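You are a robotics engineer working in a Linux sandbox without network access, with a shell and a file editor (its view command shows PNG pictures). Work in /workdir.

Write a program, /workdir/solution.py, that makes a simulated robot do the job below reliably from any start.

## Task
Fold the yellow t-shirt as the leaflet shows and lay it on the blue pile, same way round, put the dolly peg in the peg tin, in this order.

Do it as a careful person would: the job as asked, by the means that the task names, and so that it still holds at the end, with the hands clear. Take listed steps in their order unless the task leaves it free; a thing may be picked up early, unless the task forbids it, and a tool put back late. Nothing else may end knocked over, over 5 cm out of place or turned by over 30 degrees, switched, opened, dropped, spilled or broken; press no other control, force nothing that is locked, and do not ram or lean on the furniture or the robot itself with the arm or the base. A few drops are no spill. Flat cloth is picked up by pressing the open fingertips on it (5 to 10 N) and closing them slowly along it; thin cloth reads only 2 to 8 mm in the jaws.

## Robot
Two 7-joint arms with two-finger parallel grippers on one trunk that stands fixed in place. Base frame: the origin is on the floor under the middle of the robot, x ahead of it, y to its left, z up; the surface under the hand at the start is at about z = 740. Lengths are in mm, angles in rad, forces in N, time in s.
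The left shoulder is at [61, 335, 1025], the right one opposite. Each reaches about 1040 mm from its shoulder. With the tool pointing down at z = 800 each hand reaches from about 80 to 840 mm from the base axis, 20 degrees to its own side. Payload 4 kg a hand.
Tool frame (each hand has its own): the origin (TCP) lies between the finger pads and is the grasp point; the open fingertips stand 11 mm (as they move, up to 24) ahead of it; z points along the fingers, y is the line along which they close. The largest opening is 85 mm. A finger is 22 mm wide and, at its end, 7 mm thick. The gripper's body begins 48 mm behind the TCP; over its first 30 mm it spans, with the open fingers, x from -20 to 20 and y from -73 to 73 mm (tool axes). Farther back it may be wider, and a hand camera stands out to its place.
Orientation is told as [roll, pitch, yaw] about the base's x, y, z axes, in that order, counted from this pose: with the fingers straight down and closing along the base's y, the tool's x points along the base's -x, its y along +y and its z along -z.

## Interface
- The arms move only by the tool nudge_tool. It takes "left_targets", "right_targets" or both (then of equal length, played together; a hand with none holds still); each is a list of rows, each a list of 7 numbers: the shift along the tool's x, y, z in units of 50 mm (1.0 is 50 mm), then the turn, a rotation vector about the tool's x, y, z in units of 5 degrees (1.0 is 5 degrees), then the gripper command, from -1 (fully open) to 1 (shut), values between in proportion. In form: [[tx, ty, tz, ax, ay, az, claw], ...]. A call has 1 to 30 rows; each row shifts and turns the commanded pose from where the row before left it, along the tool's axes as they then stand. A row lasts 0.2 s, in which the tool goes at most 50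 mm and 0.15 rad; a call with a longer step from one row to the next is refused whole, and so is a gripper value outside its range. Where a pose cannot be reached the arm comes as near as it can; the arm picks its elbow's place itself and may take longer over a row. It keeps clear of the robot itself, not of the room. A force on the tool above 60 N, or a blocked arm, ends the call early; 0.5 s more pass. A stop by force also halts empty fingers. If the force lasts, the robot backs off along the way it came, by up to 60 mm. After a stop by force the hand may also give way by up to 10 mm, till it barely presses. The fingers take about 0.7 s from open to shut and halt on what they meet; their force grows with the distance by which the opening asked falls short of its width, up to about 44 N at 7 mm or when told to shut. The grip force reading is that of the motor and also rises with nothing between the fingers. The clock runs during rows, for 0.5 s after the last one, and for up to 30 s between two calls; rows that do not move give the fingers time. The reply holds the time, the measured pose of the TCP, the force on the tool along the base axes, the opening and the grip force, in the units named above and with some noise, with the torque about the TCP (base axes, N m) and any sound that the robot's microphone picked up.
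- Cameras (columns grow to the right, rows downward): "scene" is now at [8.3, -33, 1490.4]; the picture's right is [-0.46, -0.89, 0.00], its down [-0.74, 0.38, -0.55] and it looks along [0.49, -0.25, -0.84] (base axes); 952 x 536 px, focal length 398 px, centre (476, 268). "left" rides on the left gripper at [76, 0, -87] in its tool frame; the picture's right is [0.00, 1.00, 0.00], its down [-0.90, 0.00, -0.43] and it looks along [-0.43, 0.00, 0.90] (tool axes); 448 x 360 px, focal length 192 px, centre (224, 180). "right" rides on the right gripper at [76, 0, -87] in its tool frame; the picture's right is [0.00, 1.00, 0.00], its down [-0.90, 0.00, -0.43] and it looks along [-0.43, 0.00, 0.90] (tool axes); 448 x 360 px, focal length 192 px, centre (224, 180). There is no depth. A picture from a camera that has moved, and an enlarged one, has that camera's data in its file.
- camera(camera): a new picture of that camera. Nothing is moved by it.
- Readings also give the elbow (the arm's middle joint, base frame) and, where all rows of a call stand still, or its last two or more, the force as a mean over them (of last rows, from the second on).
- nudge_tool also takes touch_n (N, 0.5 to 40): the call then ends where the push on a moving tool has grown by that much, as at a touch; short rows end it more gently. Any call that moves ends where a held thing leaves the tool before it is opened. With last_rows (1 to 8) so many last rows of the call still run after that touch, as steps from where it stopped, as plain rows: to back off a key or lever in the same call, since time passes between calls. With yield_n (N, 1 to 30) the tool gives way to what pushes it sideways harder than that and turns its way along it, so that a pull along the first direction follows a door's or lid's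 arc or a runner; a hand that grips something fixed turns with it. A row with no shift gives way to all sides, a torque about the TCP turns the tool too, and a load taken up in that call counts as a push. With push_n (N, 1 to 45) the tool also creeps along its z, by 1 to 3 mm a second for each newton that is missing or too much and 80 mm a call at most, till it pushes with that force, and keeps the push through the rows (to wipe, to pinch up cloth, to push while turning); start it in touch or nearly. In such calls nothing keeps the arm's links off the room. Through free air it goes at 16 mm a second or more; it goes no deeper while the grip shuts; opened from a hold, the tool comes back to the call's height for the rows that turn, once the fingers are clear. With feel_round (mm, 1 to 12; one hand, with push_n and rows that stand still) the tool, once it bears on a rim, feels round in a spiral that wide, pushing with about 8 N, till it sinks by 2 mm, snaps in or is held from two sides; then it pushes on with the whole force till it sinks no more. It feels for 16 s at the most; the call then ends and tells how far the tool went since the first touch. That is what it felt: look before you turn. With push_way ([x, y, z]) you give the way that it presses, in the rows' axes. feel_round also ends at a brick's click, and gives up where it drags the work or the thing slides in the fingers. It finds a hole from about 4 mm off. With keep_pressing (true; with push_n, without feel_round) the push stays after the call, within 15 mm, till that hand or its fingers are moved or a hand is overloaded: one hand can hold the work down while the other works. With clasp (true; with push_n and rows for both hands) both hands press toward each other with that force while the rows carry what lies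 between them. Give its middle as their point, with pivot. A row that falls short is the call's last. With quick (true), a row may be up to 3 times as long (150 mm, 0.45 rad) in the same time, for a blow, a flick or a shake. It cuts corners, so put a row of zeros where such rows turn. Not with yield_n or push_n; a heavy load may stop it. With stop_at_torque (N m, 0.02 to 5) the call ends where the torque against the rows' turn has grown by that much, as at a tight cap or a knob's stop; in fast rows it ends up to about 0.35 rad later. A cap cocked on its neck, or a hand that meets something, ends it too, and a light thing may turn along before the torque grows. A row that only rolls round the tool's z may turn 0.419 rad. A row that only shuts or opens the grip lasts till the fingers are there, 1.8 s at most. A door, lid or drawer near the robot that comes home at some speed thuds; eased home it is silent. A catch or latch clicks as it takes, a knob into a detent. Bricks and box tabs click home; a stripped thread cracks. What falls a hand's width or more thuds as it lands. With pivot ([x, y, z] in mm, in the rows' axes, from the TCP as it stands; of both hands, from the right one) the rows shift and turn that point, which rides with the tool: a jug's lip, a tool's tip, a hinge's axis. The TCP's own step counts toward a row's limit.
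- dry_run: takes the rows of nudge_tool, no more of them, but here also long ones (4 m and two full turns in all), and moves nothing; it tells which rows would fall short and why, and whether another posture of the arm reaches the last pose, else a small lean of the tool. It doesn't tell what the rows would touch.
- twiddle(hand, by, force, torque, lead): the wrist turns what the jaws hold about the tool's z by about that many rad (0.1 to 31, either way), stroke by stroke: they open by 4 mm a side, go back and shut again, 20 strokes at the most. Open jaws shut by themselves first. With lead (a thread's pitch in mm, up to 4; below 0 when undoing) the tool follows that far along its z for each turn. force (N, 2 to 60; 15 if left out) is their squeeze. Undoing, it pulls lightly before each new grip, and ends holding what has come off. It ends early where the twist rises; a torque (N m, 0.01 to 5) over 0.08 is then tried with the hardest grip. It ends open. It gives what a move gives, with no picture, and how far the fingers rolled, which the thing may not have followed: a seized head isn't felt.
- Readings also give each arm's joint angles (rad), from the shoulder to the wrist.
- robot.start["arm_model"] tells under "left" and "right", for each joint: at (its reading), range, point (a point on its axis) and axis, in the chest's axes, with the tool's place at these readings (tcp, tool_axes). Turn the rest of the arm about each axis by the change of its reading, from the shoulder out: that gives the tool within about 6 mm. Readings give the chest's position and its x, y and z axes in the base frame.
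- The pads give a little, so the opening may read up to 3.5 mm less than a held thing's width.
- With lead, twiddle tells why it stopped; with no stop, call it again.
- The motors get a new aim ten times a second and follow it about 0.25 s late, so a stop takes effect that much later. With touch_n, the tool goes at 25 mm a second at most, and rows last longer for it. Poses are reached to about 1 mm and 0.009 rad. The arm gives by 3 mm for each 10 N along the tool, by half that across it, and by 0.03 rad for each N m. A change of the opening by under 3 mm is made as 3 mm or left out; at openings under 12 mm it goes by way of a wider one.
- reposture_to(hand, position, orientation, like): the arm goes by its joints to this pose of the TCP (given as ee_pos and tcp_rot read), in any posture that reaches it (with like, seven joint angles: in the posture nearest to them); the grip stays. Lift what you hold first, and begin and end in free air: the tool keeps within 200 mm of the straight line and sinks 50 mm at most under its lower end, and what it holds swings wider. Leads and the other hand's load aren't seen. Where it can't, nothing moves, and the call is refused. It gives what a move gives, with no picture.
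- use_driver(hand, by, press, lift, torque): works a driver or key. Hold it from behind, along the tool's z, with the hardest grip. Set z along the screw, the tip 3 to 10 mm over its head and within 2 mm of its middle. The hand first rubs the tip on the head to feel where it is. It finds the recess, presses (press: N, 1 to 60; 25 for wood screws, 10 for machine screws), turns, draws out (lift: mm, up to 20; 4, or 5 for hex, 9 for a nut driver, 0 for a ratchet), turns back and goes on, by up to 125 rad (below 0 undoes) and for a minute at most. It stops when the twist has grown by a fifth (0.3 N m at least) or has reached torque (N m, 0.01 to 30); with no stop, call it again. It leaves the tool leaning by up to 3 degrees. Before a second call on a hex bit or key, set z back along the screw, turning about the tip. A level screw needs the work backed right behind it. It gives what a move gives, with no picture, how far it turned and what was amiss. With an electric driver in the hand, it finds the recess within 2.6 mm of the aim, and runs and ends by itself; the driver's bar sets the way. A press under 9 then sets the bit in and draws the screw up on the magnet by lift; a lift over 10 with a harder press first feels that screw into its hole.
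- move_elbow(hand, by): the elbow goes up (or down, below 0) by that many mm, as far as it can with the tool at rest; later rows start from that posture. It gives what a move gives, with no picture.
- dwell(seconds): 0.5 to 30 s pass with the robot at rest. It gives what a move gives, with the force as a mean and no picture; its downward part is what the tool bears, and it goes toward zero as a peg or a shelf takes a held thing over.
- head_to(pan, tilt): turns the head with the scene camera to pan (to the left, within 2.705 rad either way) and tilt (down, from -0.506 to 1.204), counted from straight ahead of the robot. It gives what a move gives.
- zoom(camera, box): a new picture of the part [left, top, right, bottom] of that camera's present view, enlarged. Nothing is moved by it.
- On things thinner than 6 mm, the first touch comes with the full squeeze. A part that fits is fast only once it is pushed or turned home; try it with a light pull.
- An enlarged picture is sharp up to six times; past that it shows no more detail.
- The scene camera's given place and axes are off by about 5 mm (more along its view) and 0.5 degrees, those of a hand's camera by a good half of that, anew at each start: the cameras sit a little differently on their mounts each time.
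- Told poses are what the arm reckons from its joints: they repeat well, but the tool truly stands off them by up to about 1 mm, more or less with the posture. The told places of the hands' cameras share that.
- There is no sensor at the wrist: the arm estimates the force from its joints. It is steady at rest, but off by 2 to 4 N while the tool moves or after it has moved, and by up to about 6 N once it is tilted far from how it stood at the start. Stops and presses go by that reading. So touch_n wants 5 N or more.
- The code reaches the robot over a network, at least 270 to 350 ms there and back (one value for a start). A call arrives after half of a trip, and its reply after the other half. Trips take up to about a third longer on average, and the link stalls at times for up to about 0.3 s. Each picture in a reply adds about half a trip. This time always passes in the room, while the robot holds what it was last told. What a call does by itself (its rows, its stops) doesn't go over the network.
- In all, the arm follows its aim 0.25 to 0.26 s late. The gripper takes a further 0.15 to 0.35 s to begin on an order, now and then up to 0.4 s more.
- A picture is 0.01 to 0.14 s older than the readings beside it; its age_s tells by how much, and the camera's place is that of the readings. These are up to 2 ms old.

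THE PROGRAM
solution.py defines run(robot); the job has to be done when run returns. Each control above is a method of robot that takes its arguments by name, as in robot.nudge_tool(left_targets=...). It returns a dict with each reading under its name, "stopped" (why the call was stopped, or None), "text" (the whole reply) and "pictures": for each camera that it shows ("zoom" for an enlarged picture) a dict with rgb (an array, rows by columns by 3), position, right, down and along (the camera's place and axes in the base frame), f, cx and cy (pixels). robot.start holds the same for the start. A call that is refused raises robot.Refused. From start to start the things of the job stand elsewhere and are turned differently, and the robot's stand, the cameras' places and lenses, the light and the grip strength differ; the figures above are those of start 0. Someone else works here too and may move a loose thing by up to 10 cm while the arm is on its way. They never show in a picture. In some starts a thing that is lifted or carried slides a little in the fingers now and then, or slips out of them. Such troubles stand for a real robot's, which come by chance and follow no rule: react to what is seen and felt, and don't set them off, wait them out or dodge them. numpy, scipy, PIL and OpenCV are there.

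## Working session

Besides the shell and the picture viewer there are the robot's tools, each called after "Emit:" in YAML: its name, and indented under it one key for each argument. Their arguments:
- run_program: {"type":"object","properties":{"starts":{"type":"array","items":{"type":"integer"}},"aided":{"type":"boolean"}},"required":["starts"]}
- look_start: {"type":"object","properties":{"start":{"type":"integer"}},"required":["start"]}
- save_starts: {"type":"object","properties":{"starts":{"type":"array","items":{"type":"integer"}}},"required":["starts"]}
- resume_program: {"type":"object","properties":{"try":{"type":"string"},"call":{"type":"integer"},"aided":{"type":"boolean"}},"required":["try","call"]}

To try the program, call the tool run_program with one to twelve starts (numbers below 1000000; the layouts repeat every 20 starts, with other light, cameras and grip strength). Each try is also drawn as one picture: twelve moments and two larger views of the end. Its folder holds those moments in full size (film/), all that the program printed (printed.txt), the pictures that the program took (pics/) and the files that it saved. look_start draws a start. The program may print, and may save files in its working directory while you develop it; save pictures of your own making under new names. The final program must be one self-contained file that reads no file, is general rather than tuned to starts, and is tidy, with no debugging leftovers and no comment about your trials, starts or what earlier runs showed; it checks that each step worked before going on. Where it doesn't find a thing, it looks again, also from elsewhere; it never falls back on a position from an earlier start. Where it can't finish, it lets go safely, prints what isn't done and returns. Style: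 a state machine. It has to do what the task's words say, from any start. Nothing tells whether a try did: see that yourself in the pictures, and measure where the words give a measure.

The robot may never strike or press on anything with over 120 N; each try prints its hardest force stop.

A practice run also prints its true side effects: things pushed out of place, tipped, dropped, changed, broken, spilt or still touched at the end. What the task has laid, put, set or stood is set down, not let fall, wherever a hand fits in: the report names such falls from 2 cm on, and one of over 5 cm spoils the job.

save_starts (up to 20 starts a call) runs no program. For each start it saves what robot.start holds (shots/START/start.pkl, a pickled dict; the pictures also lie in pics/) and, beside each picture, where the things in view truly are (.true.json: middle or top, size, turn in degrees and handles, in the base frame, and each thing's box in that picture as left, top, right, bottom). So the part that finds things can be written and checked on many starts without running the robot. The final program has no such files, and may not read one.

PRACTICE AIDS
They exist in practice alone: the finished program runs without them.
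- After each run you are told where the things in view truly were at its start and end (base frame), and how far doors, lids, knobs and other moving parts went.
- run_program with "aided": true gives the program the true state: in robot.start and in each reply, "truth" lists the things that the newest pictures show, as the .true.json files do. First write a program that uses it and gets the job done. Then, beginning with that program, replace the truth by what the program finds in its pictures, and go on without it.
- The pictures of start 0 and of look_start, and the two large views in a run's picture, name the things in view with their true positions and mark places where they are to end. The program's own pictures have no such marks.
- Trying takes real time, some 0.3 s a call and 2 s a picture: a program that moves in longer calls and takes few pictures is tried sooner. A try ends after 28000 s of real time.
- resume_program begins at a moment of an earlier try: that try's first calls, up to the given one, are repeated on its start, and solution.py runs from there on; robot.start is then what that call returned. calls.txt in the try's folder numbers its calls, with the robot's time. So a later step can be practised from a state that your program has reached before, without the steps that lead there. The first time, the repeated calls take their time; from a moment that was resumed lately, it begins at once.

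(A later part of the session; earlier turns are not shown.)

View /workdir/tmp/a.png

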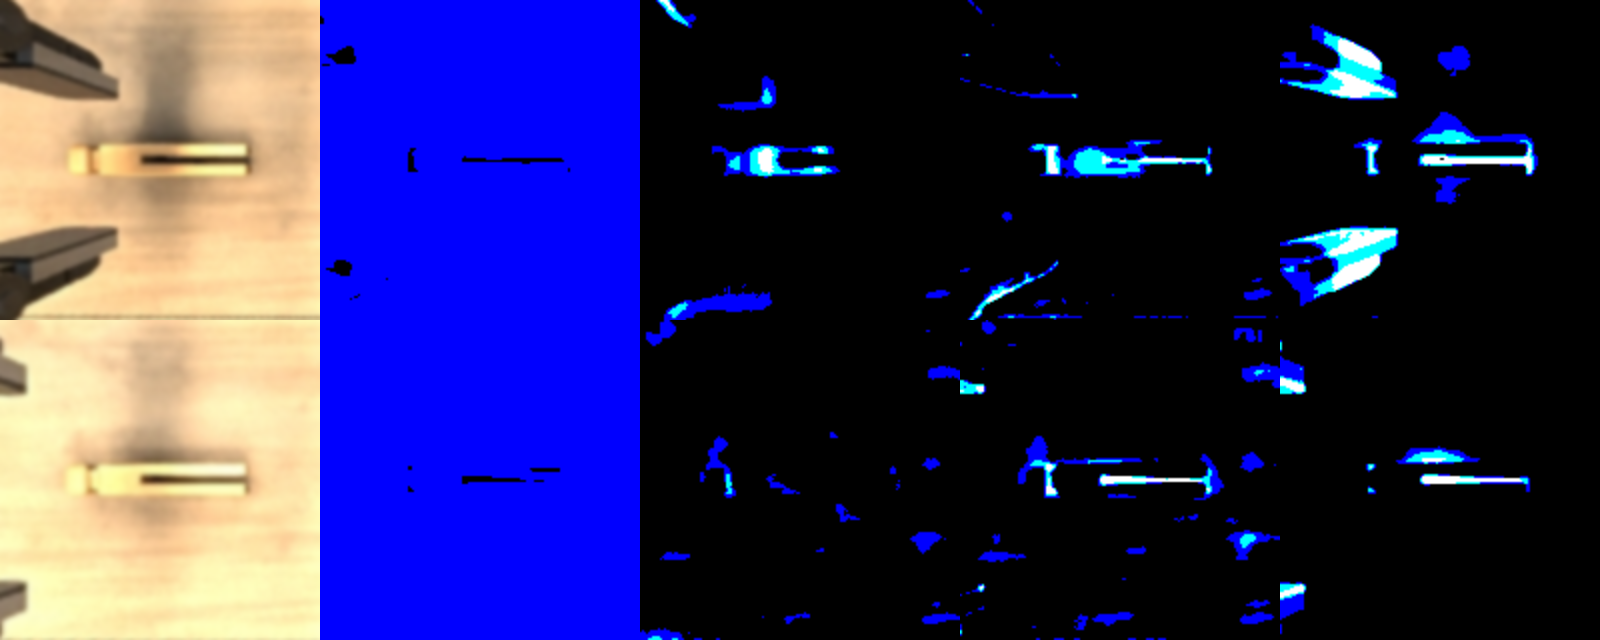

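```bash
cd /workdir && ls && wc -l core.py && sed -n 1,330p core.py
```

```text
__pycache__
core.py
dev
mk.sh
old
pics
runs
shots
solution.py
start0
tmp
v2.sh
var.sh
1189 core.py
"""Fold the yellow t-shirt as the leaflet shows, lay it on the blue pile, put the peg in the tin.

Lengths are in mm and angles in degrees, in the robot's base frame.
"""
import re
from collections import Counter, namedtuple
from contextlib import suppress
from enum import Enum

import cv2
import numpy as np
from scipy.optimize import least_squares
from scipy.spatial import cKDTree
from scipy.spatial.transform import Rotation

# The things.
TABLE = 740.0
CLOTH = TABLE + 3
PILE_TOP = TABLE + 42
TIN_FLOOR, TIN_RIM, TIN_WIDTH = TABLE + 4, TABLE + 35, 75.0
FOLDED_WIDTH, FOLDED_LENGTH = 180.0, 220.0      # from the leaflet
TOLERANCE = 17.0                                # from the leaflet

# The robot.
SIDE = {"left": 1, "right": -1}
OTHER = {"left": "right", "right": "left"}
FINGERS_DOWN = np.diag([-1.0, 1.0, -1.0])
TCP_TO_TIP, WRIST_TO_TIP = 23.5, 333.0
MIN_STRETCH, MAX_STRETCH = 268.0, 712.0         # from shoulder to wrist
HEAD_PAN, HEAD_TILT = -0.08, 1.06               # rad
ROWS_PER_CALL = 30

# How cloth is pinched: the inner fingertip stands `depth` inside the edge.
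# Jaws that read less than `thickness` have missed a layer.
Pinch = namedtuple("Pinch", "depth opening force thickness")
SHOULDER_PINCH = Pinch(30, 38, 7, 2.75)
SIDE_PINCH = Pinch(29, 33, 7, 1.5)
HEM_PINCH = Pinch(28, 36, 7, 1.8)
BUNDLE_PINCH = Pinch(40, 50, 9, 5.0)

# How it is folded.
SHOULDER_GRIP = 160.0                           # from the shirt's middle line
SLACK, TAUT = -6.0, 6.0                         # the hem lands best when slack, the sleeves when taut
SLEEVE_SLACK = 8.0                              # the sleeve winds round the fingers as they turn
SLEEVE_TURN, HEM_TURN = 104.5, 109.5            # the hands swing round these lines
HEM_FOLD = 21.0                                 # and round this one, past half the shirt's length
LAY_END = 24.0                                  # the hands end this far inside the pile's edge
LAY_DRAG = 27.0                                 # the collar lands this far out and is drawn in
BUNDLE_YAW = {"left": 90.0, "right": -270.0}    # both hand cameras on the side of the pile
PATS = ((-40, -45, 90), (-40, 0, 90), (-40, 45, 90), (65, 0, 0))    # u, v and yaw on the pile
PEG_GRIP = 5.0                                  # fingertips above the peg's underside
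ATTEMPTS = 4


class Trouble(Exception):
    """A step did not go as it should."""


class FellShort(Trouble):
    """An arm could not reach a pose."""


# ---------------------------------------------------------------- plane geometry

Box = namedtuple("Box", "centre angle length width")


def unit(angle):
    return np.array([np.cos(np.radians(angle)), np.sin(np.radians(angle))])


def bearing(vector):
    return float(np.degrees(np.arctan2(vector[1], vector[0])))


def wrap(angle, about=0.0, period=360.0):
    return (angle - about + period / 2) % period - period / 2 + about


def distance(a, b):
    return float(np.linalg.norm(np.asarray(a) - b))


def mirrored(vector, normal):
    return vector - 2 * (vector @ normal) * normal


def bounding_box(points):
    centre, size, angle = cv2.minAreaRect(points.astype("f4"))
    angle += 90 * (size[1] > size[0])
    return Box(np.array(centre), wrap(angle, period=180), max(size), min(size))


def ends_of(box):
    return box.centre + np.outer([-0.5, 0.5], box.length * unit(box.angle))


def normals(outline):
    along = np.roll(outline, -5, 0) - np.roll(outline, 5, 0)
    along /= np.maximum(np.linalg.norm(along, axis=1, keepdims=True), 1e-6)
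    normal = np.c_[along[:, 1], -along[:, 0]]
    return normal if np.sum((outline - outline.mean(0)) * normal) > 0 else -normal


def edge_near(outline, point):
    """The outline's point next to `point`, and the direction that leads out there."""
    nearest = np.argmin(np.linalg.norm(outline - point, axis=1))
    around = outline[np.linalg.norm(outline - outline[nearest], axis=1) < 18]
    centre = around.mean(0)
    out = np.linalg.svd(around - centre)[2][1]
    out *= np.sign(out @ normals(outline)[nearest])
    return outline[nearest] + out * ((centre - outline[nearest]) @ out), bearing(out)


class Shape:
    """An outline in its own frame: u runs along `angle`, v to the left of it."""

    def __init__(self, outline, angle):
        self.outline, self.angle = outline, angle
        self.eu, self.ev = unit(angle), unit(angle + 90)
        self.u, self.v = outline @ self.eu, outline @ self.ev
        self.area = cv2.contourArea(outline.astype("f4"))

    def at(self, u, v):
        return u * self.eu + v * self.ev

    def side(self, u0, u1, sign):
        """v as a line in u, along the left (1) or right (-1) edge."""
        return self._fit(self.u, self.v, u0, u1, sign)

    def end(self, v0, v1, sign):
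        """u as a line in v, along the front (1) or back (-1) edge."""
        return self._fit(self.v, self.u, v0, v1, sign)

    @staticmethod
    def _fit(a, b, a0, a1, sign):
        x = np.linspace(a0, a1, 30)
        y = np.array([sign * np.max(sign * b[abs(a - t) < 1.5], initial=-1e4) for t in x])
        i, j = np.triu_indices(30, 8)
        slope = np.median((y[j] - y[i]) / (x[j] - x[i]))
        return np.poly1d([slope, np.median(y - slope * x)])


class Garment(Shape):
    """A shape squared to its straight sides; u runs from the collar to the `foot`."""

    def __init__(self, outline, angle, straight=(200, 40), square_to=(1, -1)):
        for _ in range(4):
            super().__init__(outline, angle)
            top = np.percentile(self.u, 92)
            self.edge = {s: self.side(top - straight[0], top - straight[1], s) for s in (1, -1)}
            angle += np.degrees(np.arctan(np.mean([self.edge[s][1] for s in square_to])))
        self.waist = top - np.mean(straight)
        self.middle = np.mean([edge(self.waist) for edge in self.edge.values()])
        self.half = self.edge[1](self.waist) - self.middle
        self.foot = self.end(self.middle - 0.75 * self.half, self.middle + 0.75 * self.half, 1)
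        self.collar = self.u.min()
        self.length = self.foot(self.middle) - self.collar

    def between_sides(self, u0, u1):
        u = (u0 + u1) / 2
        return self.at(u, (self.side(u0, u1, 1)(u) + self.side(u0, u1, -1)(u)) / 2)

    def corner_gap(self, side):
        """How far the cloth stays from the point where its side and its foot would meet."""
        v = self.edge[side](self.foot(self.middle))
        return np.linalg.norm(self.outline - self.at(self.foot(v), v), axis=1).min()


class Bundle(Garment):
    """A folded shirt."""

    def __init__(self, outline, angle):
        super().__init__(outline, angle, straight=(170, 25))
        self.centre = self.at(self.collar + self.length / 2, self.middle)

    def collar_is_back(self):
        """The neckline makes that end hollow."""
        back = self.end(self.middle - 20, self.middle + 20, -1)(self.middle) - self.u.min()
        front = self.u.max() - self.end(self.middle - 20, self.middle + 20, 1)(self.middle)
        return back > front


# ---------------------------------------------------------------- poses of a hand
# A pose is [x, y, z of the fingertips, yaw, lean toward x, lean toward y, opening].

def pose(xy, z, yaw, lean=(0, 0), opening=0.0):
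    return np.array([xy[0], xy[1], z, yaw, lean[0], lean[1], opening], float)


def alter(p, shift=(0, 0), up=0.0, z=None, lean=None, opening=None):
    return pose(p[:2] + shift, (p[2] if z is None else z) + up, p[3],
                p[4:6] if lean is None else lean, p[6] if opening is None else opening)


def leaning(lean):
    return Rotation.from_rotvec([-lean[1], lean[0], 0], degrees=True).as_matrix()


def axes(p):
    return leaning(p[4:6]) @ Rotation.from_euler("z", p[3], degrees=True).as_matrix() @ FINGERS_DOWN


def tcp(p):
    return p[:3] - TCP_TO_TIP * axes(p)[:, 2]


def pose_from_axes(tip, tool, yaw_about, opening):
    back = -tool[:, 2]
    tilt = np.degrees(np.arccos(np.clip(back[2], -1, 1)))
    lean = tilt * back[:2] / max(np.linalg.norm(back[:2]), 1e-9)
    upright = leaning(lean).T @ tool @ FINGERS_DOWN
    return pose(tip, tip[2], wrap(bearing(upright[:, 0]), yaw_about), lean, opening)


def tipped(p, lean):
    """The pose tilted as a whole about its fingertips."""
    return pose_from_axes(p[:3], leaning(lean) @ axes(p), p[3], p[6])


def shoulder(hand):
    return np.array([61.0, 335.0 * SIDE[hand], 1025.0])


def arm_vector(hand, p):
    return p[:3] - WRIST_TO_TIP * axes(p)[:, 2] - shoulder(hand)


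def stretch(hand, p):
    return np.linalg.norm(arm_vector(hand, p))


def reachable(hand, p, along=None):
    """The pose, leant as little as is needed to bring the wrist within the arm's range."""
    if MIN_STRETCH <= stretch(hand, p) <= MAX_STRETCH:
        return p
    if along is None:
        along = unit(bearing(arm_vector(hand, p)))
    nearest = []
    for extra in np.arange(0.5, 55, 0.5):
        for sign in (1, -1):
            q = alter(p, lean=p[4:6] + sign * extra * along)
            miss = max(MIN_STRETCH - stretch(hand, q), stretch(hand, q) - MAX_STRETCH)
            if miss <= 0:
                return q
            nearest.append((miss + 0.3 * extra, q))
    return min(nearest, key=lambda item: item[0])[1]


def upright_pose(hand, xy, z, angle, opening):
    """Fingers down and closing across `angle`, whichever way round is easier for the wrist."""
    easy = bearing(xy - shoulder(hand)[:2]) + SIDE[hand] * 115
    return pose(xy, z, wrap(angle, easy, 180), opening=opening)


def rest_pose(hand):
    return pose((400, SIDE[hand] * 500), TABLE + 140, SIDE[hand] * 90, opening=30)


def corner_drop(lean):
    """How far a leaning fingertip's lower corner is below its middle."""
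    return 11 * np.sin(np.radians(lean))


def on_cloth(p, clearance=3.0):
    """The pose lowered till the lower corner of a fingertip is just above the table."""
    return alter(p, z=TABLE + clearance + corner_drop(np.linalg.norm(p[4:6])))


def pinch_pose(hand, edge, outward, yaw_about, pinch, lean=0.0):
    """Open fingertips astride the cloth's edge, leaning along that edge only."""
    along = unit(outward + 90)
    if along @ (shoulder(hand)[:2] - edge) < 0:
        along = -along
    centre = edge - unit(outward) * (pinch.depth - pinch.opening / 2)
    p = pose(centre, TABLE + 5, wrap(outward - 90, yaw_about, 180), along * lean, pinch.opening)
    return on_cloth(reachable(hand, p, along))


def shoulder_pinches(shirt):
    poses = {}
    for hand, side in SIDE.items():
        v = shirt.middle + side * np.sign(shirt.ev[1]) * SHOULDER_GRIP
        seam = shirt.end(v - 40, v + 40, -1)
        outward = wrap(shirt.angle - 180 - np.degrees(np.arctan(seam[1])))
        poses[hand] = pinch_pose(hand, shirt.at(seam(v), v), outward, side * 110, SHOULDER_PINCH)
    return poses


def arc(start, end, steps):
    """Poses that take a flap of cloth over its fold line, slack enough not to pull on it."""
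    height = 0.38 * distance(start[:2], end[:2])
    path = []
    for t in np.arange(1, steps + 1) / steps:
        p = start + (end - start) * t
        p[:2] = start[:2] + (end - start)[:2] * (1 - np.cos(np.pi * t)) / 2
        path.append(alter(p, up=height * np.sin(np.pi * t), opening=0))
    return path


# ---------------------------------------------------------------- the arms

class Arms:
    """Moves both hands through poses; raises Trouble where they do not get there."""

    def __init__(self, robot):
        self.robot, self.reading = robot, robot.start
        self.now = {}
        self.trail = None           # the way that pinched cloth has come
        self.holding = None         # the hand that holds the peg
        for hand, side in SIDE.items():
            azimuth = bearing(self.reading[hand + "_ee_pos"] - shoulder(hand))
            twist = np.degrees(self.reading[hand + "_joint angles"][6])
            self.now[hand] = self.measured(hand, azimuth + side * (180 - twist), min(self.width(hand), 85))

    def width(self, hand):
        return self.reading[hand + "_width"]

    def frame(self, hand):
        turn = Rotation.from_euler("xyz", self.reading[hand + "_tcp_rot"]).as_matrix()
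        return np.array(self.reading[hand + "_ee_pos"], float), turn @ FINGERS_DOWN

    def measured(self, hand, yaw_about, opening):
        place, tool = self.frame(hand)
        return pose_from_axes(place + TCP_TO_TIP * tool[:, 2], tool, yaw_about, opening)

    def rows(self, hand, path):
        place, tool = self.frame(hand)
        rows = []
        for p in path:
```

```bash
cd /workdir && sed -n 330,760p core.py
```

```text
        for p in path:
            turn = Rotation.from_matrix(tool.T @ axes(p)).as_rotvec(degrees=True)
            grip = np.clip(1 - 2 * p[6] / 85, -1, 1)
            rows.append([float(x) for x in (*(tool.T @ (tcp(p) - place) / 50), *(turn / 5), grip)])
            place, tool = tcp(p), axes(p)
        return rows

    def send(self, paths, **options):
        """One call. Tells what kept the hands from the paths' ends, if anything did."""
        targets = {hand + "_targets": self.rows(hand, path) for hand, path in paths.items()}
        self.reading = self.robot.nudge_tool(**targets, **options)
        leeway = 30 if "push_n" in options else 12
        short = any(distance(self.frame(hand)[0], tcp(path[-1])) > leeway for hand, path in paths.items())
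        why = self.reading["stopped"] or ("a hand fell short" if short else None)
        for hand, path in paths.items():
            p = path[-1]
            if why:
                p = min(path, key=lambda q: distance(self.frame(hand)[0], tcp(q)))
                p = self.measured(hand, p[3], p[6])
            self.now[hand] = p
        return why

    def play(self, paths, **options):
        count = max(len(path) for path in paths.values())
        for first in range(0, count, ROWS_PER_CALL):
            why = self.send({h: path[first:first + ROWS_PER_CALL] for h, path in paths.items()}, **options)
            lost = re.search(r"row (\d+).*left the tool", why or "")
            if lost and not (self.trail or self.holding):
                # Cloth that was only touched has come off the fingertips.
                rest = {hand: path[first + int(lost[1]):] or path[-1:] for hand, path in paths.items()}
                return self.play(self.plan(rest), **options)
            if why:
                raise Trouble(why) if self.reading["stopped"] else FellShort(why)

    def plan(self, keys, step=46.0):
        """Rows through the key poses, in step for both hands and within the limits of a row."""
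        paths = {hand: [self.now[hand]] for hand in keys}
        start = {hand: self.now[hand] for hand in keys}
        for i in range(max(len(poses) for poses in keys.values())):
            goal = {hand: poses[min(i, len(poses) - 1)] for hand, poses in keys.items()}
            gaps = {hand: goal[hand] - start[hand] for hand in keys}
            least = max(max(np.linalg.norm(g[:3]) / step, np.linalg.norm(g[3:6]) / 7.8) for g in gaps.values())
            for count in range(max(1, int(np.ceil(least))), 150):
                legs = {hand: [reachable(hand, start[hand] + gap * j / count) for j in range(count + 1)]
                        for hand, gap in gaps.items()}
                if all(distance(tcp(a), tcp(b)) < 48
                       and Rotation.from_matrix(axes(a).T @ axes(b)).magnitude() < 0.14
                       for leg in legs.values() for a, b in zip(leg, leg[1:])):
                    break
            for hand in keys:
                paths[hand] += legs[hand][1:]
            start = goal
        return {hand: path[1:] for hand, path in paths.items()}

    def move(self, keys, step=46.0):
        self.play(self.plan(keys, step))

    def move_roughly(self, keys):
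        """For empty hands that only have to get away: each goes as far as its arm allows."""
        try:
            self.move(keys)
        except FellShort:
            for hand, poses in keys.items():
                with suppress(FellShort):
                    self.move({hand: [alter(self.now[hand], z=poses[-1][2], opening=poses[-1][6])]})

    def touch_down(self, hand, z):
        """Sinks toward z till something is felt; gives the height reached."""
        goal = alter(self.now[hand], z=z)
        self.send(self.plan({hand: [goal]}, step=5), touch_n=8)
        self.now[hand] = self.measured(hand, goal[3], goal[6])
        return self.now[hand][2]

    def grip(self, hand, opening, up=0.0):
        self.play({hand: [alter(self.now[hand], up=up, opening=opening)] * 5})

    def pinch(self, hands, pinch):
        """Presses the fingertips on the cloth, closes them slowly along it and eases off the table."""
        shares = (1, 1, 0.8, 0.6, 0.4, 0.2, 0, 0)
        poses = {hand: self.now[hand] for hand in hands}
        for attempt in range(ATTEMPTS - 1):
            if attempt:
                poses = {hand: alter(p, opening=p[6] + 6) for hand, p in poses.items()}
                self.move({hand: [alter(p, up=6)] * 6 + [p] for hand, p in poses.items()})
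            self.play({hand: [alter(p, opening=p[6] * share) for share in shares] for hand, p in poses.items()},
                      push_n=pinch.force)
            self.move({hand: [alter(p, up=9, opening=0)] for hand, p in poses.items()})
            poses = {hand: p for hand, p in poses.items() if self.width(hand) < pinch.thickness}
            if not poses:
                break
        self.trail = {hand: [self.now[hand]] for hand in hands}
        self.check_cloth()

    def check_cloth(self):
        for hand in self.trail:
            if self.width(hand) < 0.8:
                raise Trouble(f"the {hand} hand holds no cloth")

    def carry(self, keys, step=46.0, settle=0):
        """Moves pinched cloth, and notes the way so that it can be taken back."""
        paths = {hand: path + path[-1:] * settle for hand, path in self.plan(keys, step).items()}
        for hand, path in paths.items():
            self.trail[hand] += path
        self.play(paths)
        self.check_cloth()

    def take_back(self):
        """Lays pinched cloth down again along the way that it came."""
        hand = next(iter(self.trail))
        reached = int(np.argmin([distance(p[:3], self.now[hand][:3]) for p in self.trail[hand]]))
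        self.move({hand: trail[reached::-1] for hand, trail in self.trail.items()})

    def release(self, keys):
        """Waits at the first key pose for the fingers to open, then goes through the others."""
        self.trail = self.holding = None
        self.move_roughly({hand: poses[:1] * 4 + poses for hand, poses in keys.items()})

    def reposture(self, hand):
        p = rest_pose(hand)
        try:
            self.reading = self.robot.reposture_to(
                hand=hand, position=tcp(p).tolist(),
                orientation=Rotation.from_matrix(axes(p) @ FINGERS_DOWN).as_euler("xyz").tolist(),
                like=[-0.46, 0.33, 0.0, 1.9, 0.0, 1.0, 2.03])
        except self.robot.Refused:
            return False
        self.now[hand] = self.measured(hand, p[3], self.now[hand][6])
        return distance(self.now[hand][:3], p[:3]) < 12

    def rest(self, *hands):
        """Brings hands to their rest, in the posture from which all steps begin."""
        for hand in hands or SIDE:
            if not self.reposture(hand):
                self.move_roughly({hand: [alter(self.now[hand], z=TABLE + 200), rest_pose(hand)]})
                if not self.reposture(hand):
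                    raise Trouble(f"the {hand} arm does not get to its rest")

    def withdraw(self, last=None):
        """Moves the hands apart and to their rest; `last` has to unwind on its way."""
        keys = {}
        for hand, p in self.now.items():
            outward = SIDE[hand] * np.clip(SIDE[hand] * (rest_pose(hand)[1] - p[1]), 0, 80)
            keys[hand] = [alter(p, (min(0, 520 - p[0]), outward), z=TABLE + 140)]
        if last:
            keys[last] = [rest_pose(last)]
        self.move_roughly(keys)
        self.rest(*sorted(SIDE, key=lambda hand: hand == last))


# ---------------------------------------------------------------- seeing
# Pictures are mapped onto level planes, at one pixel to the millimetre.

ORIGIN = np.array([100.0, -850.0])
GRID = np.stack(np.mgrid[0:850, 0:1650], -1) + ORIGIN
WORK_AREA = (abs(GRID[..., 0] - 480) < 200) & (abs(GRID[..., 1] + 100) < 600)
CAMERAS = ("scene", "left", "right")


class View:
    """A picture and its camera; `fix` corrects the camera's place and turn."""

    def __init__(self, picture, camera, fix=np.zeros(6)):
        self.picture, self.camera = picture, camera
        told = np.array([picture["right"], picture["down"], picture["along"]], float).T
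        self.place = np.array(picture["position"], float) + told @ fix[:3]
        self.axes = told @ Rotation.from_rotvec(fix[3:], degrees=True).as_matrix()
        self.centre = np.array([picture["cx"], picture["cy"]]) - 0.5

    def pixels(self, xy, z):
        q = (np.concatenate([xy, np.full(xy.shape[:-1] + (1,), z)], -1) - self.place) @ self.axes
        return self.centre + self.picture["f"] * q[..., :2] / np.maximum(q[..., 2:], 1.0)

    def on_plane(self, pixels, z):
        rays = np.c_[(pixels - self.centre) / self.picture["f"], np.ones(len(pixels))] @ self.axes.T
        return self.place[:2] + rays[:, :2] * (z - self.place[2]) / rays[:, 2:]

    def channels(self, z):
        uv = self.pixels(GRID, z).astype("f4")
        plane = cv2.remap(self.picture["rgb"], uv[..., 0], uv[..., 1], cv2.INTER_LINEAR)
        return cv2.GaussianBlur(plane.astype("f4"), (0, 0), 1.0).transpose(2, 0, 1)


def morph(mask, operation, size):
    disc = cv2.getStructuringElement(cv2.MORPH_ELLIPSE, (size, size))
    return cv2.morphologyEx(mask.astype("u1"), operation, disc) > 0


def opened(mask, size):
    return morph(mask, cv2.MORPH_OPEN, size)


def closed(mask, size):
    return morph(mask, cv2.MORPH_CLOSE, size)


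def outlines(mask, least_area):
    """The borders of the mask's patches, the largest first."""
    contours = cv2.findContours(mask.astype("u1"), cv2.RETR_EXTERNAL, cv2.CHAIN_APPROX_NONE)[0]
    return [contour[:, 0, ::-1] + ORIGIN for contour in sorted(contours, key=cv2.contourArea, reverse=True)
            if cv2.contourArea(contour) > least_area]


def filled(outline):
    mask = np.zeros(GRID.shape[:2], "u1")
    return cv2.fillPoly(mask, [np.round(outline - ORIGIN)[:, ::-1].astype("i4")], 1) > 0


def yellow(r, g, b):
    score = g - 1.25 * b
    sure = opened((score > 0.22 * g + 12) & (r > 0.9 * g) & (r < 1.4 * g), 7)
    if not sure.any():
        return sure
    return opened((score > 0.4 * np.median(score[sure])) & (r > 0.85 * g) & (r < 1.5 * g), 5)


def blue(r, g, b):
    return opened((b > 1.3 * r + 4) & (b > 1.1 * g), 7)


def red(r, g, b):
    return opened(closed((r > 1.75 * g) & (r > 1.75 * b) & (r > 25), 9), 5)


def wood(r, g, b):
    """Bare table: about as warm in colour as most of what is in the middle of the work area."""
    plain = (g > 25) & (r < 1.6 * g) & (b > 0.58 * g) & (b < 1.15 * g)
    warmth = r / np.maximum(b, 1)
    sample = warmth[plain & WORK_AREA]
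    return plain & (warmth > np.median(sample) / 1.22) if sample.size else plain


def shirt_edges(view, z=CLOTH):
    """The yellow cloth's outline, and which of its points lie against bare table."""
    channels = view.channels(z)
    found = outlines(yellow(*channels), 5000)
    if not found:
        return None
    outward = normals(found[0])
    i, j = np.clip(found[0] + 6 * outward - ORIGIN, 0, np.array(GRID.shape[:2]) - 1).astype(int).T
    return found[0] + 0.5 * outward, wood(*channels)[i, j]


def find_shirt(view, z=CLOTH):
    """The cloth's outline, if most of it is in plain sight."""
    edges = shirt_edges(view, z)
    return edges[0] if edges and edges[1].mean() > 0.6 else None


def shows_print(view, outline):
    return np.sum(red(*view.channels(CLOTH)) & filled(outline)) > 1500


def find_bundle(view, colour, low, high, margin):
    """A folded shirt, collar away from the robot: what has its colour both at its foot and at its top."""
    for outline in outlines(colour(*view.channels(low)) & colour(*view.channels(high)), 20000):
        bundle = Bundle(outline, 180)
        if (abs(2 * bundle.half - FOLDED_WIDTH) < margin and abs(bundle.length - FOLDED_LENGTH) < margin
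                and bundle.area > (1 - margin / 150) * 2 * bundle.half * bundle.length):
            return bundle
    return None


def find_pile(view):
    return find_bundle(view, blue, TABLE + 4, PILE_TOP - 6, margin=20)


def find_shirt_on_pile(view):
    return find_bundle(view, yellow, PILE_TOP + 4, PILE_TOP + 22, margin=50)


def find_tin(view):
    """What is red at the height of the rim, and red or behind the pile at the tin's foot."""
    foot = view.channels(TABLE + 2)
    for outline in outlines(red(*view.channels(TIN_RIM)) & closed(red(*foot) | blue(*foot) | yellow(*foot), 9), 4000):
        box = bounding_box(outline)
        hull = cv2.contourArea(cv2.convexHull(outline.astype("f4")))
        if 126 < box.length < 152 and 64 < box.width < 105 and hull > 0.85 * box.length * box.width:
            # The far rim is the true one: the near wall adds to the patch where the pile hides its foot.
            away = unit(wrap(box.angle + 90, bearing(box.centre - view.place[:2]), 180))
            return box._replace(centre=box.centre + away * (box.width - TIN_WIDTH) / 2, width=TIN_WIDTH)
    return None


def peg_candidates(view):
    """Short bars of wood that are warmer in colour than what lies round them, each with its likeness to the peg."""
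    r, g, b = view.channels(TABLE + 12)
    table = wood(r, g, b)
    if not table.any():
        return []
    shirt = morph(opened((b < 0.58 * g) & (r < 1.45 * g), 19), cv2.MORPH_DILATE, 11)
    ground = table | shirt | red(r, g, b) | blue(r, g, b)
    bars = []
    for warmth in (r - b, 255 * (r - b) / (r + b + 20)):       # the second is the same in light and shade
        warmth = np.clip(warmth, 0, 255) * (r < 1.65 * g)
        usual = np.maximum(cv2.medianBlur(warmth.astype("u1"), 61), max(0.9 * np.median(warmth[table]), 1))
        contrast = warmth / usual - 1
        for least in (0.2, 0.33, 0.5):
            for outline in outlines(opened(closed(opened((contrast > least) & ~shirt, 3), 11), 7), 600):
                box = bounding_box(outline)
                if 72 < box.length < 112 and 10 < box.width < 32:
                    inside = filled(outline)
                    around = morph(inside, cv2.MORPH_DILATE, 31) & ~inside
                    size = np.exp(-((box.length - 93) / 22) ** 2 - ((box.width - 18) / 16) ** 2)
                    shape = size * (inside.sum() / (box.length * box.width)) ** 2
                    bars.append((min(contrast[inside].mean(), 0.7) * shape * ground[around].mean() ** 2, box))
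    return bars


def find_peg(view, plausible):
    bars = [bar for bar in peg_candidates(view) if bar[0] > 0.12 and plausible(bar[1].centre)]
    return max(bars, key=lambda bar: bar[0])[1] if bars else None


def find_free_spot(view, wish, barred=False):
    """The place next to `wish` with bare table all round it."""
    bare = closed(wood(*view.channels(TABLE)), 15) & ~np.asarray(barred)
    spots = GRID[cv2.distanceTransform(bare.astype("u1"), cv2.DIST_L2, 5) > 65]
    gaps = np.linalg.norm(spots - wish, axis=1)
    return spots[np.argmin(gaps)] if np.any(gaps < 150) else None


def calibrate(views):
    """Corrections of the cameras' mounts that make the shirt's outline agree with the first view."""
    spread = np.array([[5, 5, 8, 0.5, 0.5, 0.5]] + [[3, 3, 4, 0.3, 0.3, 0.3]] * 2).ravel()
    seen = [(view, shirt_edges(view)) for view in views]
    seen = [(view, view.pixels(edges[0], CLOTH), edges[1]) for view, edges in seen if edges]

    def on_table(fixes, k, pick=slice(None)):
        view, pixels, _ = seen[k]
        fix = fixes.reshape(3, 6)[CAMERAS.index(view.camera)]
        return View(view.picture, view.camera, fix).on_plane(pixels[pick], CLOTH)

    def misfit(fixes):
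        gaps = [np.sum((on_table(fixes, k, i) - on_table(fixes, 0, j)) * outward[j], 1) / 3 for k, i, j in pairs]
        return np.concatenate(gaps + [0.7 * fixes / spread])

    fixes = np.zeros(18)
    for gate in (25, 12, 6, 4):
        reference, free = on_table(fixes, 0), np.flatnonzero(seen[0][2])
        outward, tree, pairs = normals(reference), cKDTree(reference[free]), []
        for k in range(1, len(seen)):
            points = on_table(fixes, k)
            gap, j = tree.query(points)
            alike = np.sum(normals(points) * outward[free[j]], 1) > 0.85
            i = np.flatnonzero(seen[k][2] & (gap < gate) & alike)[::4]
            pairs.append((k, i, free[j[i]]))
        fixes = least_squares(misfit, fixes, loss="soft_l1", x_scale=spread).x
    return dict(zip(CAMERAS, fixes.reshape(3, 6)))


class Eyes:
    """Takes pictures, and looks from other places for what they do not show."""

    def __init__(self, robot, arms):
        self.robot, self.arms = robot, arms
        self.fix = {camera: np.zeros(6) for camera in CAMERAS}
        self.last = self.scene = None

    def turn_head(self, pan=HEAD_PAN):
        self.robot.head_to(pan=pan, tilt=HEAD_TILT)

    def look(self, camera="scene"):
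        self.last = View(self.robot.camera(camera=camera)["pictures"][camera], camera, self.fix[camera])
        if camera == "scene":
            self.scene = self.last
        return self.last

    def look_closely(self, centre, reach):
        corners = self.scene.pixels(centre + reach * np.array([[1, 1], [1, -1], [-1, 1], [-1, -1]]), TABLE)
        size = np.array(self.scene.picture["rgb"].shape[1::-1]) - 1
        box = np.clip([corners.min(0), corners.max(0)], 0, size).astype(int).ravel().tolist()
        self.last = View(self.robot.zoom(camera="scene", box=box)["pictures"]["zoom"], "scene", self.fix["scene"])
        return self.last

    def search(self, name, find, first=None):
        """What `find` makes of the first view that shows the thing. The hands must be free."""
        found = find(first or self.look())
        for attempt in (self.with_hands_raised, self.with_head_turned, self.with_hand_cameras):
            if found is None:
                found = attempt(find)
        if found is None:
            raise Trouble(f"the {name} is not to be seen")
        return found

    def with_hands_raised(self, find):
        self.arms.move({hand: [alter(rest_pose(hand), up=170)] for hand in SIDE})
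        found = find(self.look())
        self.arms.move({hand: [rest_pose(hand)] for hand in SIDE})
        return found

    def with_head_turned(self, find):
        found = None
        for pan in (HEAD_PAN + 0.6, HEAD_PAN - 0.6):
            if found is None:
                self.turn_head(pan)
                found = find(self.look())
        self.turn_head()
        self.look()
        return found

    def with_hand_cameras(self, find):
        found = None
        for hand, side in SIDE.items():
            for y in (500, 330, 160):
                if found is None:
                    self.arms.move({hand: [pose((450, side * y), TABLE + 230, side * 90, opening=85)]})
                    found = find(self.look(hand))
            self.arms.rest(hand)
        return found

    def check_unmoved(self, outline, z=CLOTH):
        """The arms can only hide cloth: where it shows beyond its outline, it has been moved."""
        beyond = yellow(*self.look().channels(z)) & ~morph(filled(outline), cv2.MORPH_DILATE, 13)
        near = morph(filled(outline), cv2.MORPH_DILATE, 41)
        if np.sum(beyond & near) > 400:
            raise Trouble("the shirt has been moved")


# ---------------------------------------------------------------- the job

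class State(Enum):
    SURVEY = "find the things"
    CLEAR_PEG = "move the peg out of the shirt's way"
    TURN_FACE_DOWN = "turn the shirt face down"
    SPREAD_OUT = "spread it out"
    FOLD_RIGHT = "fold its right side in"
    FOLD_LEFT = "fold its left side in"
    FOLD_HEM = "fold its hem up to the collar"
    LAY_ON_PILE = "turn it over onto the pile"
    SMOOTH = "pat it flat"
    CHECK_PILE = "check that it lies square on the pile"
```

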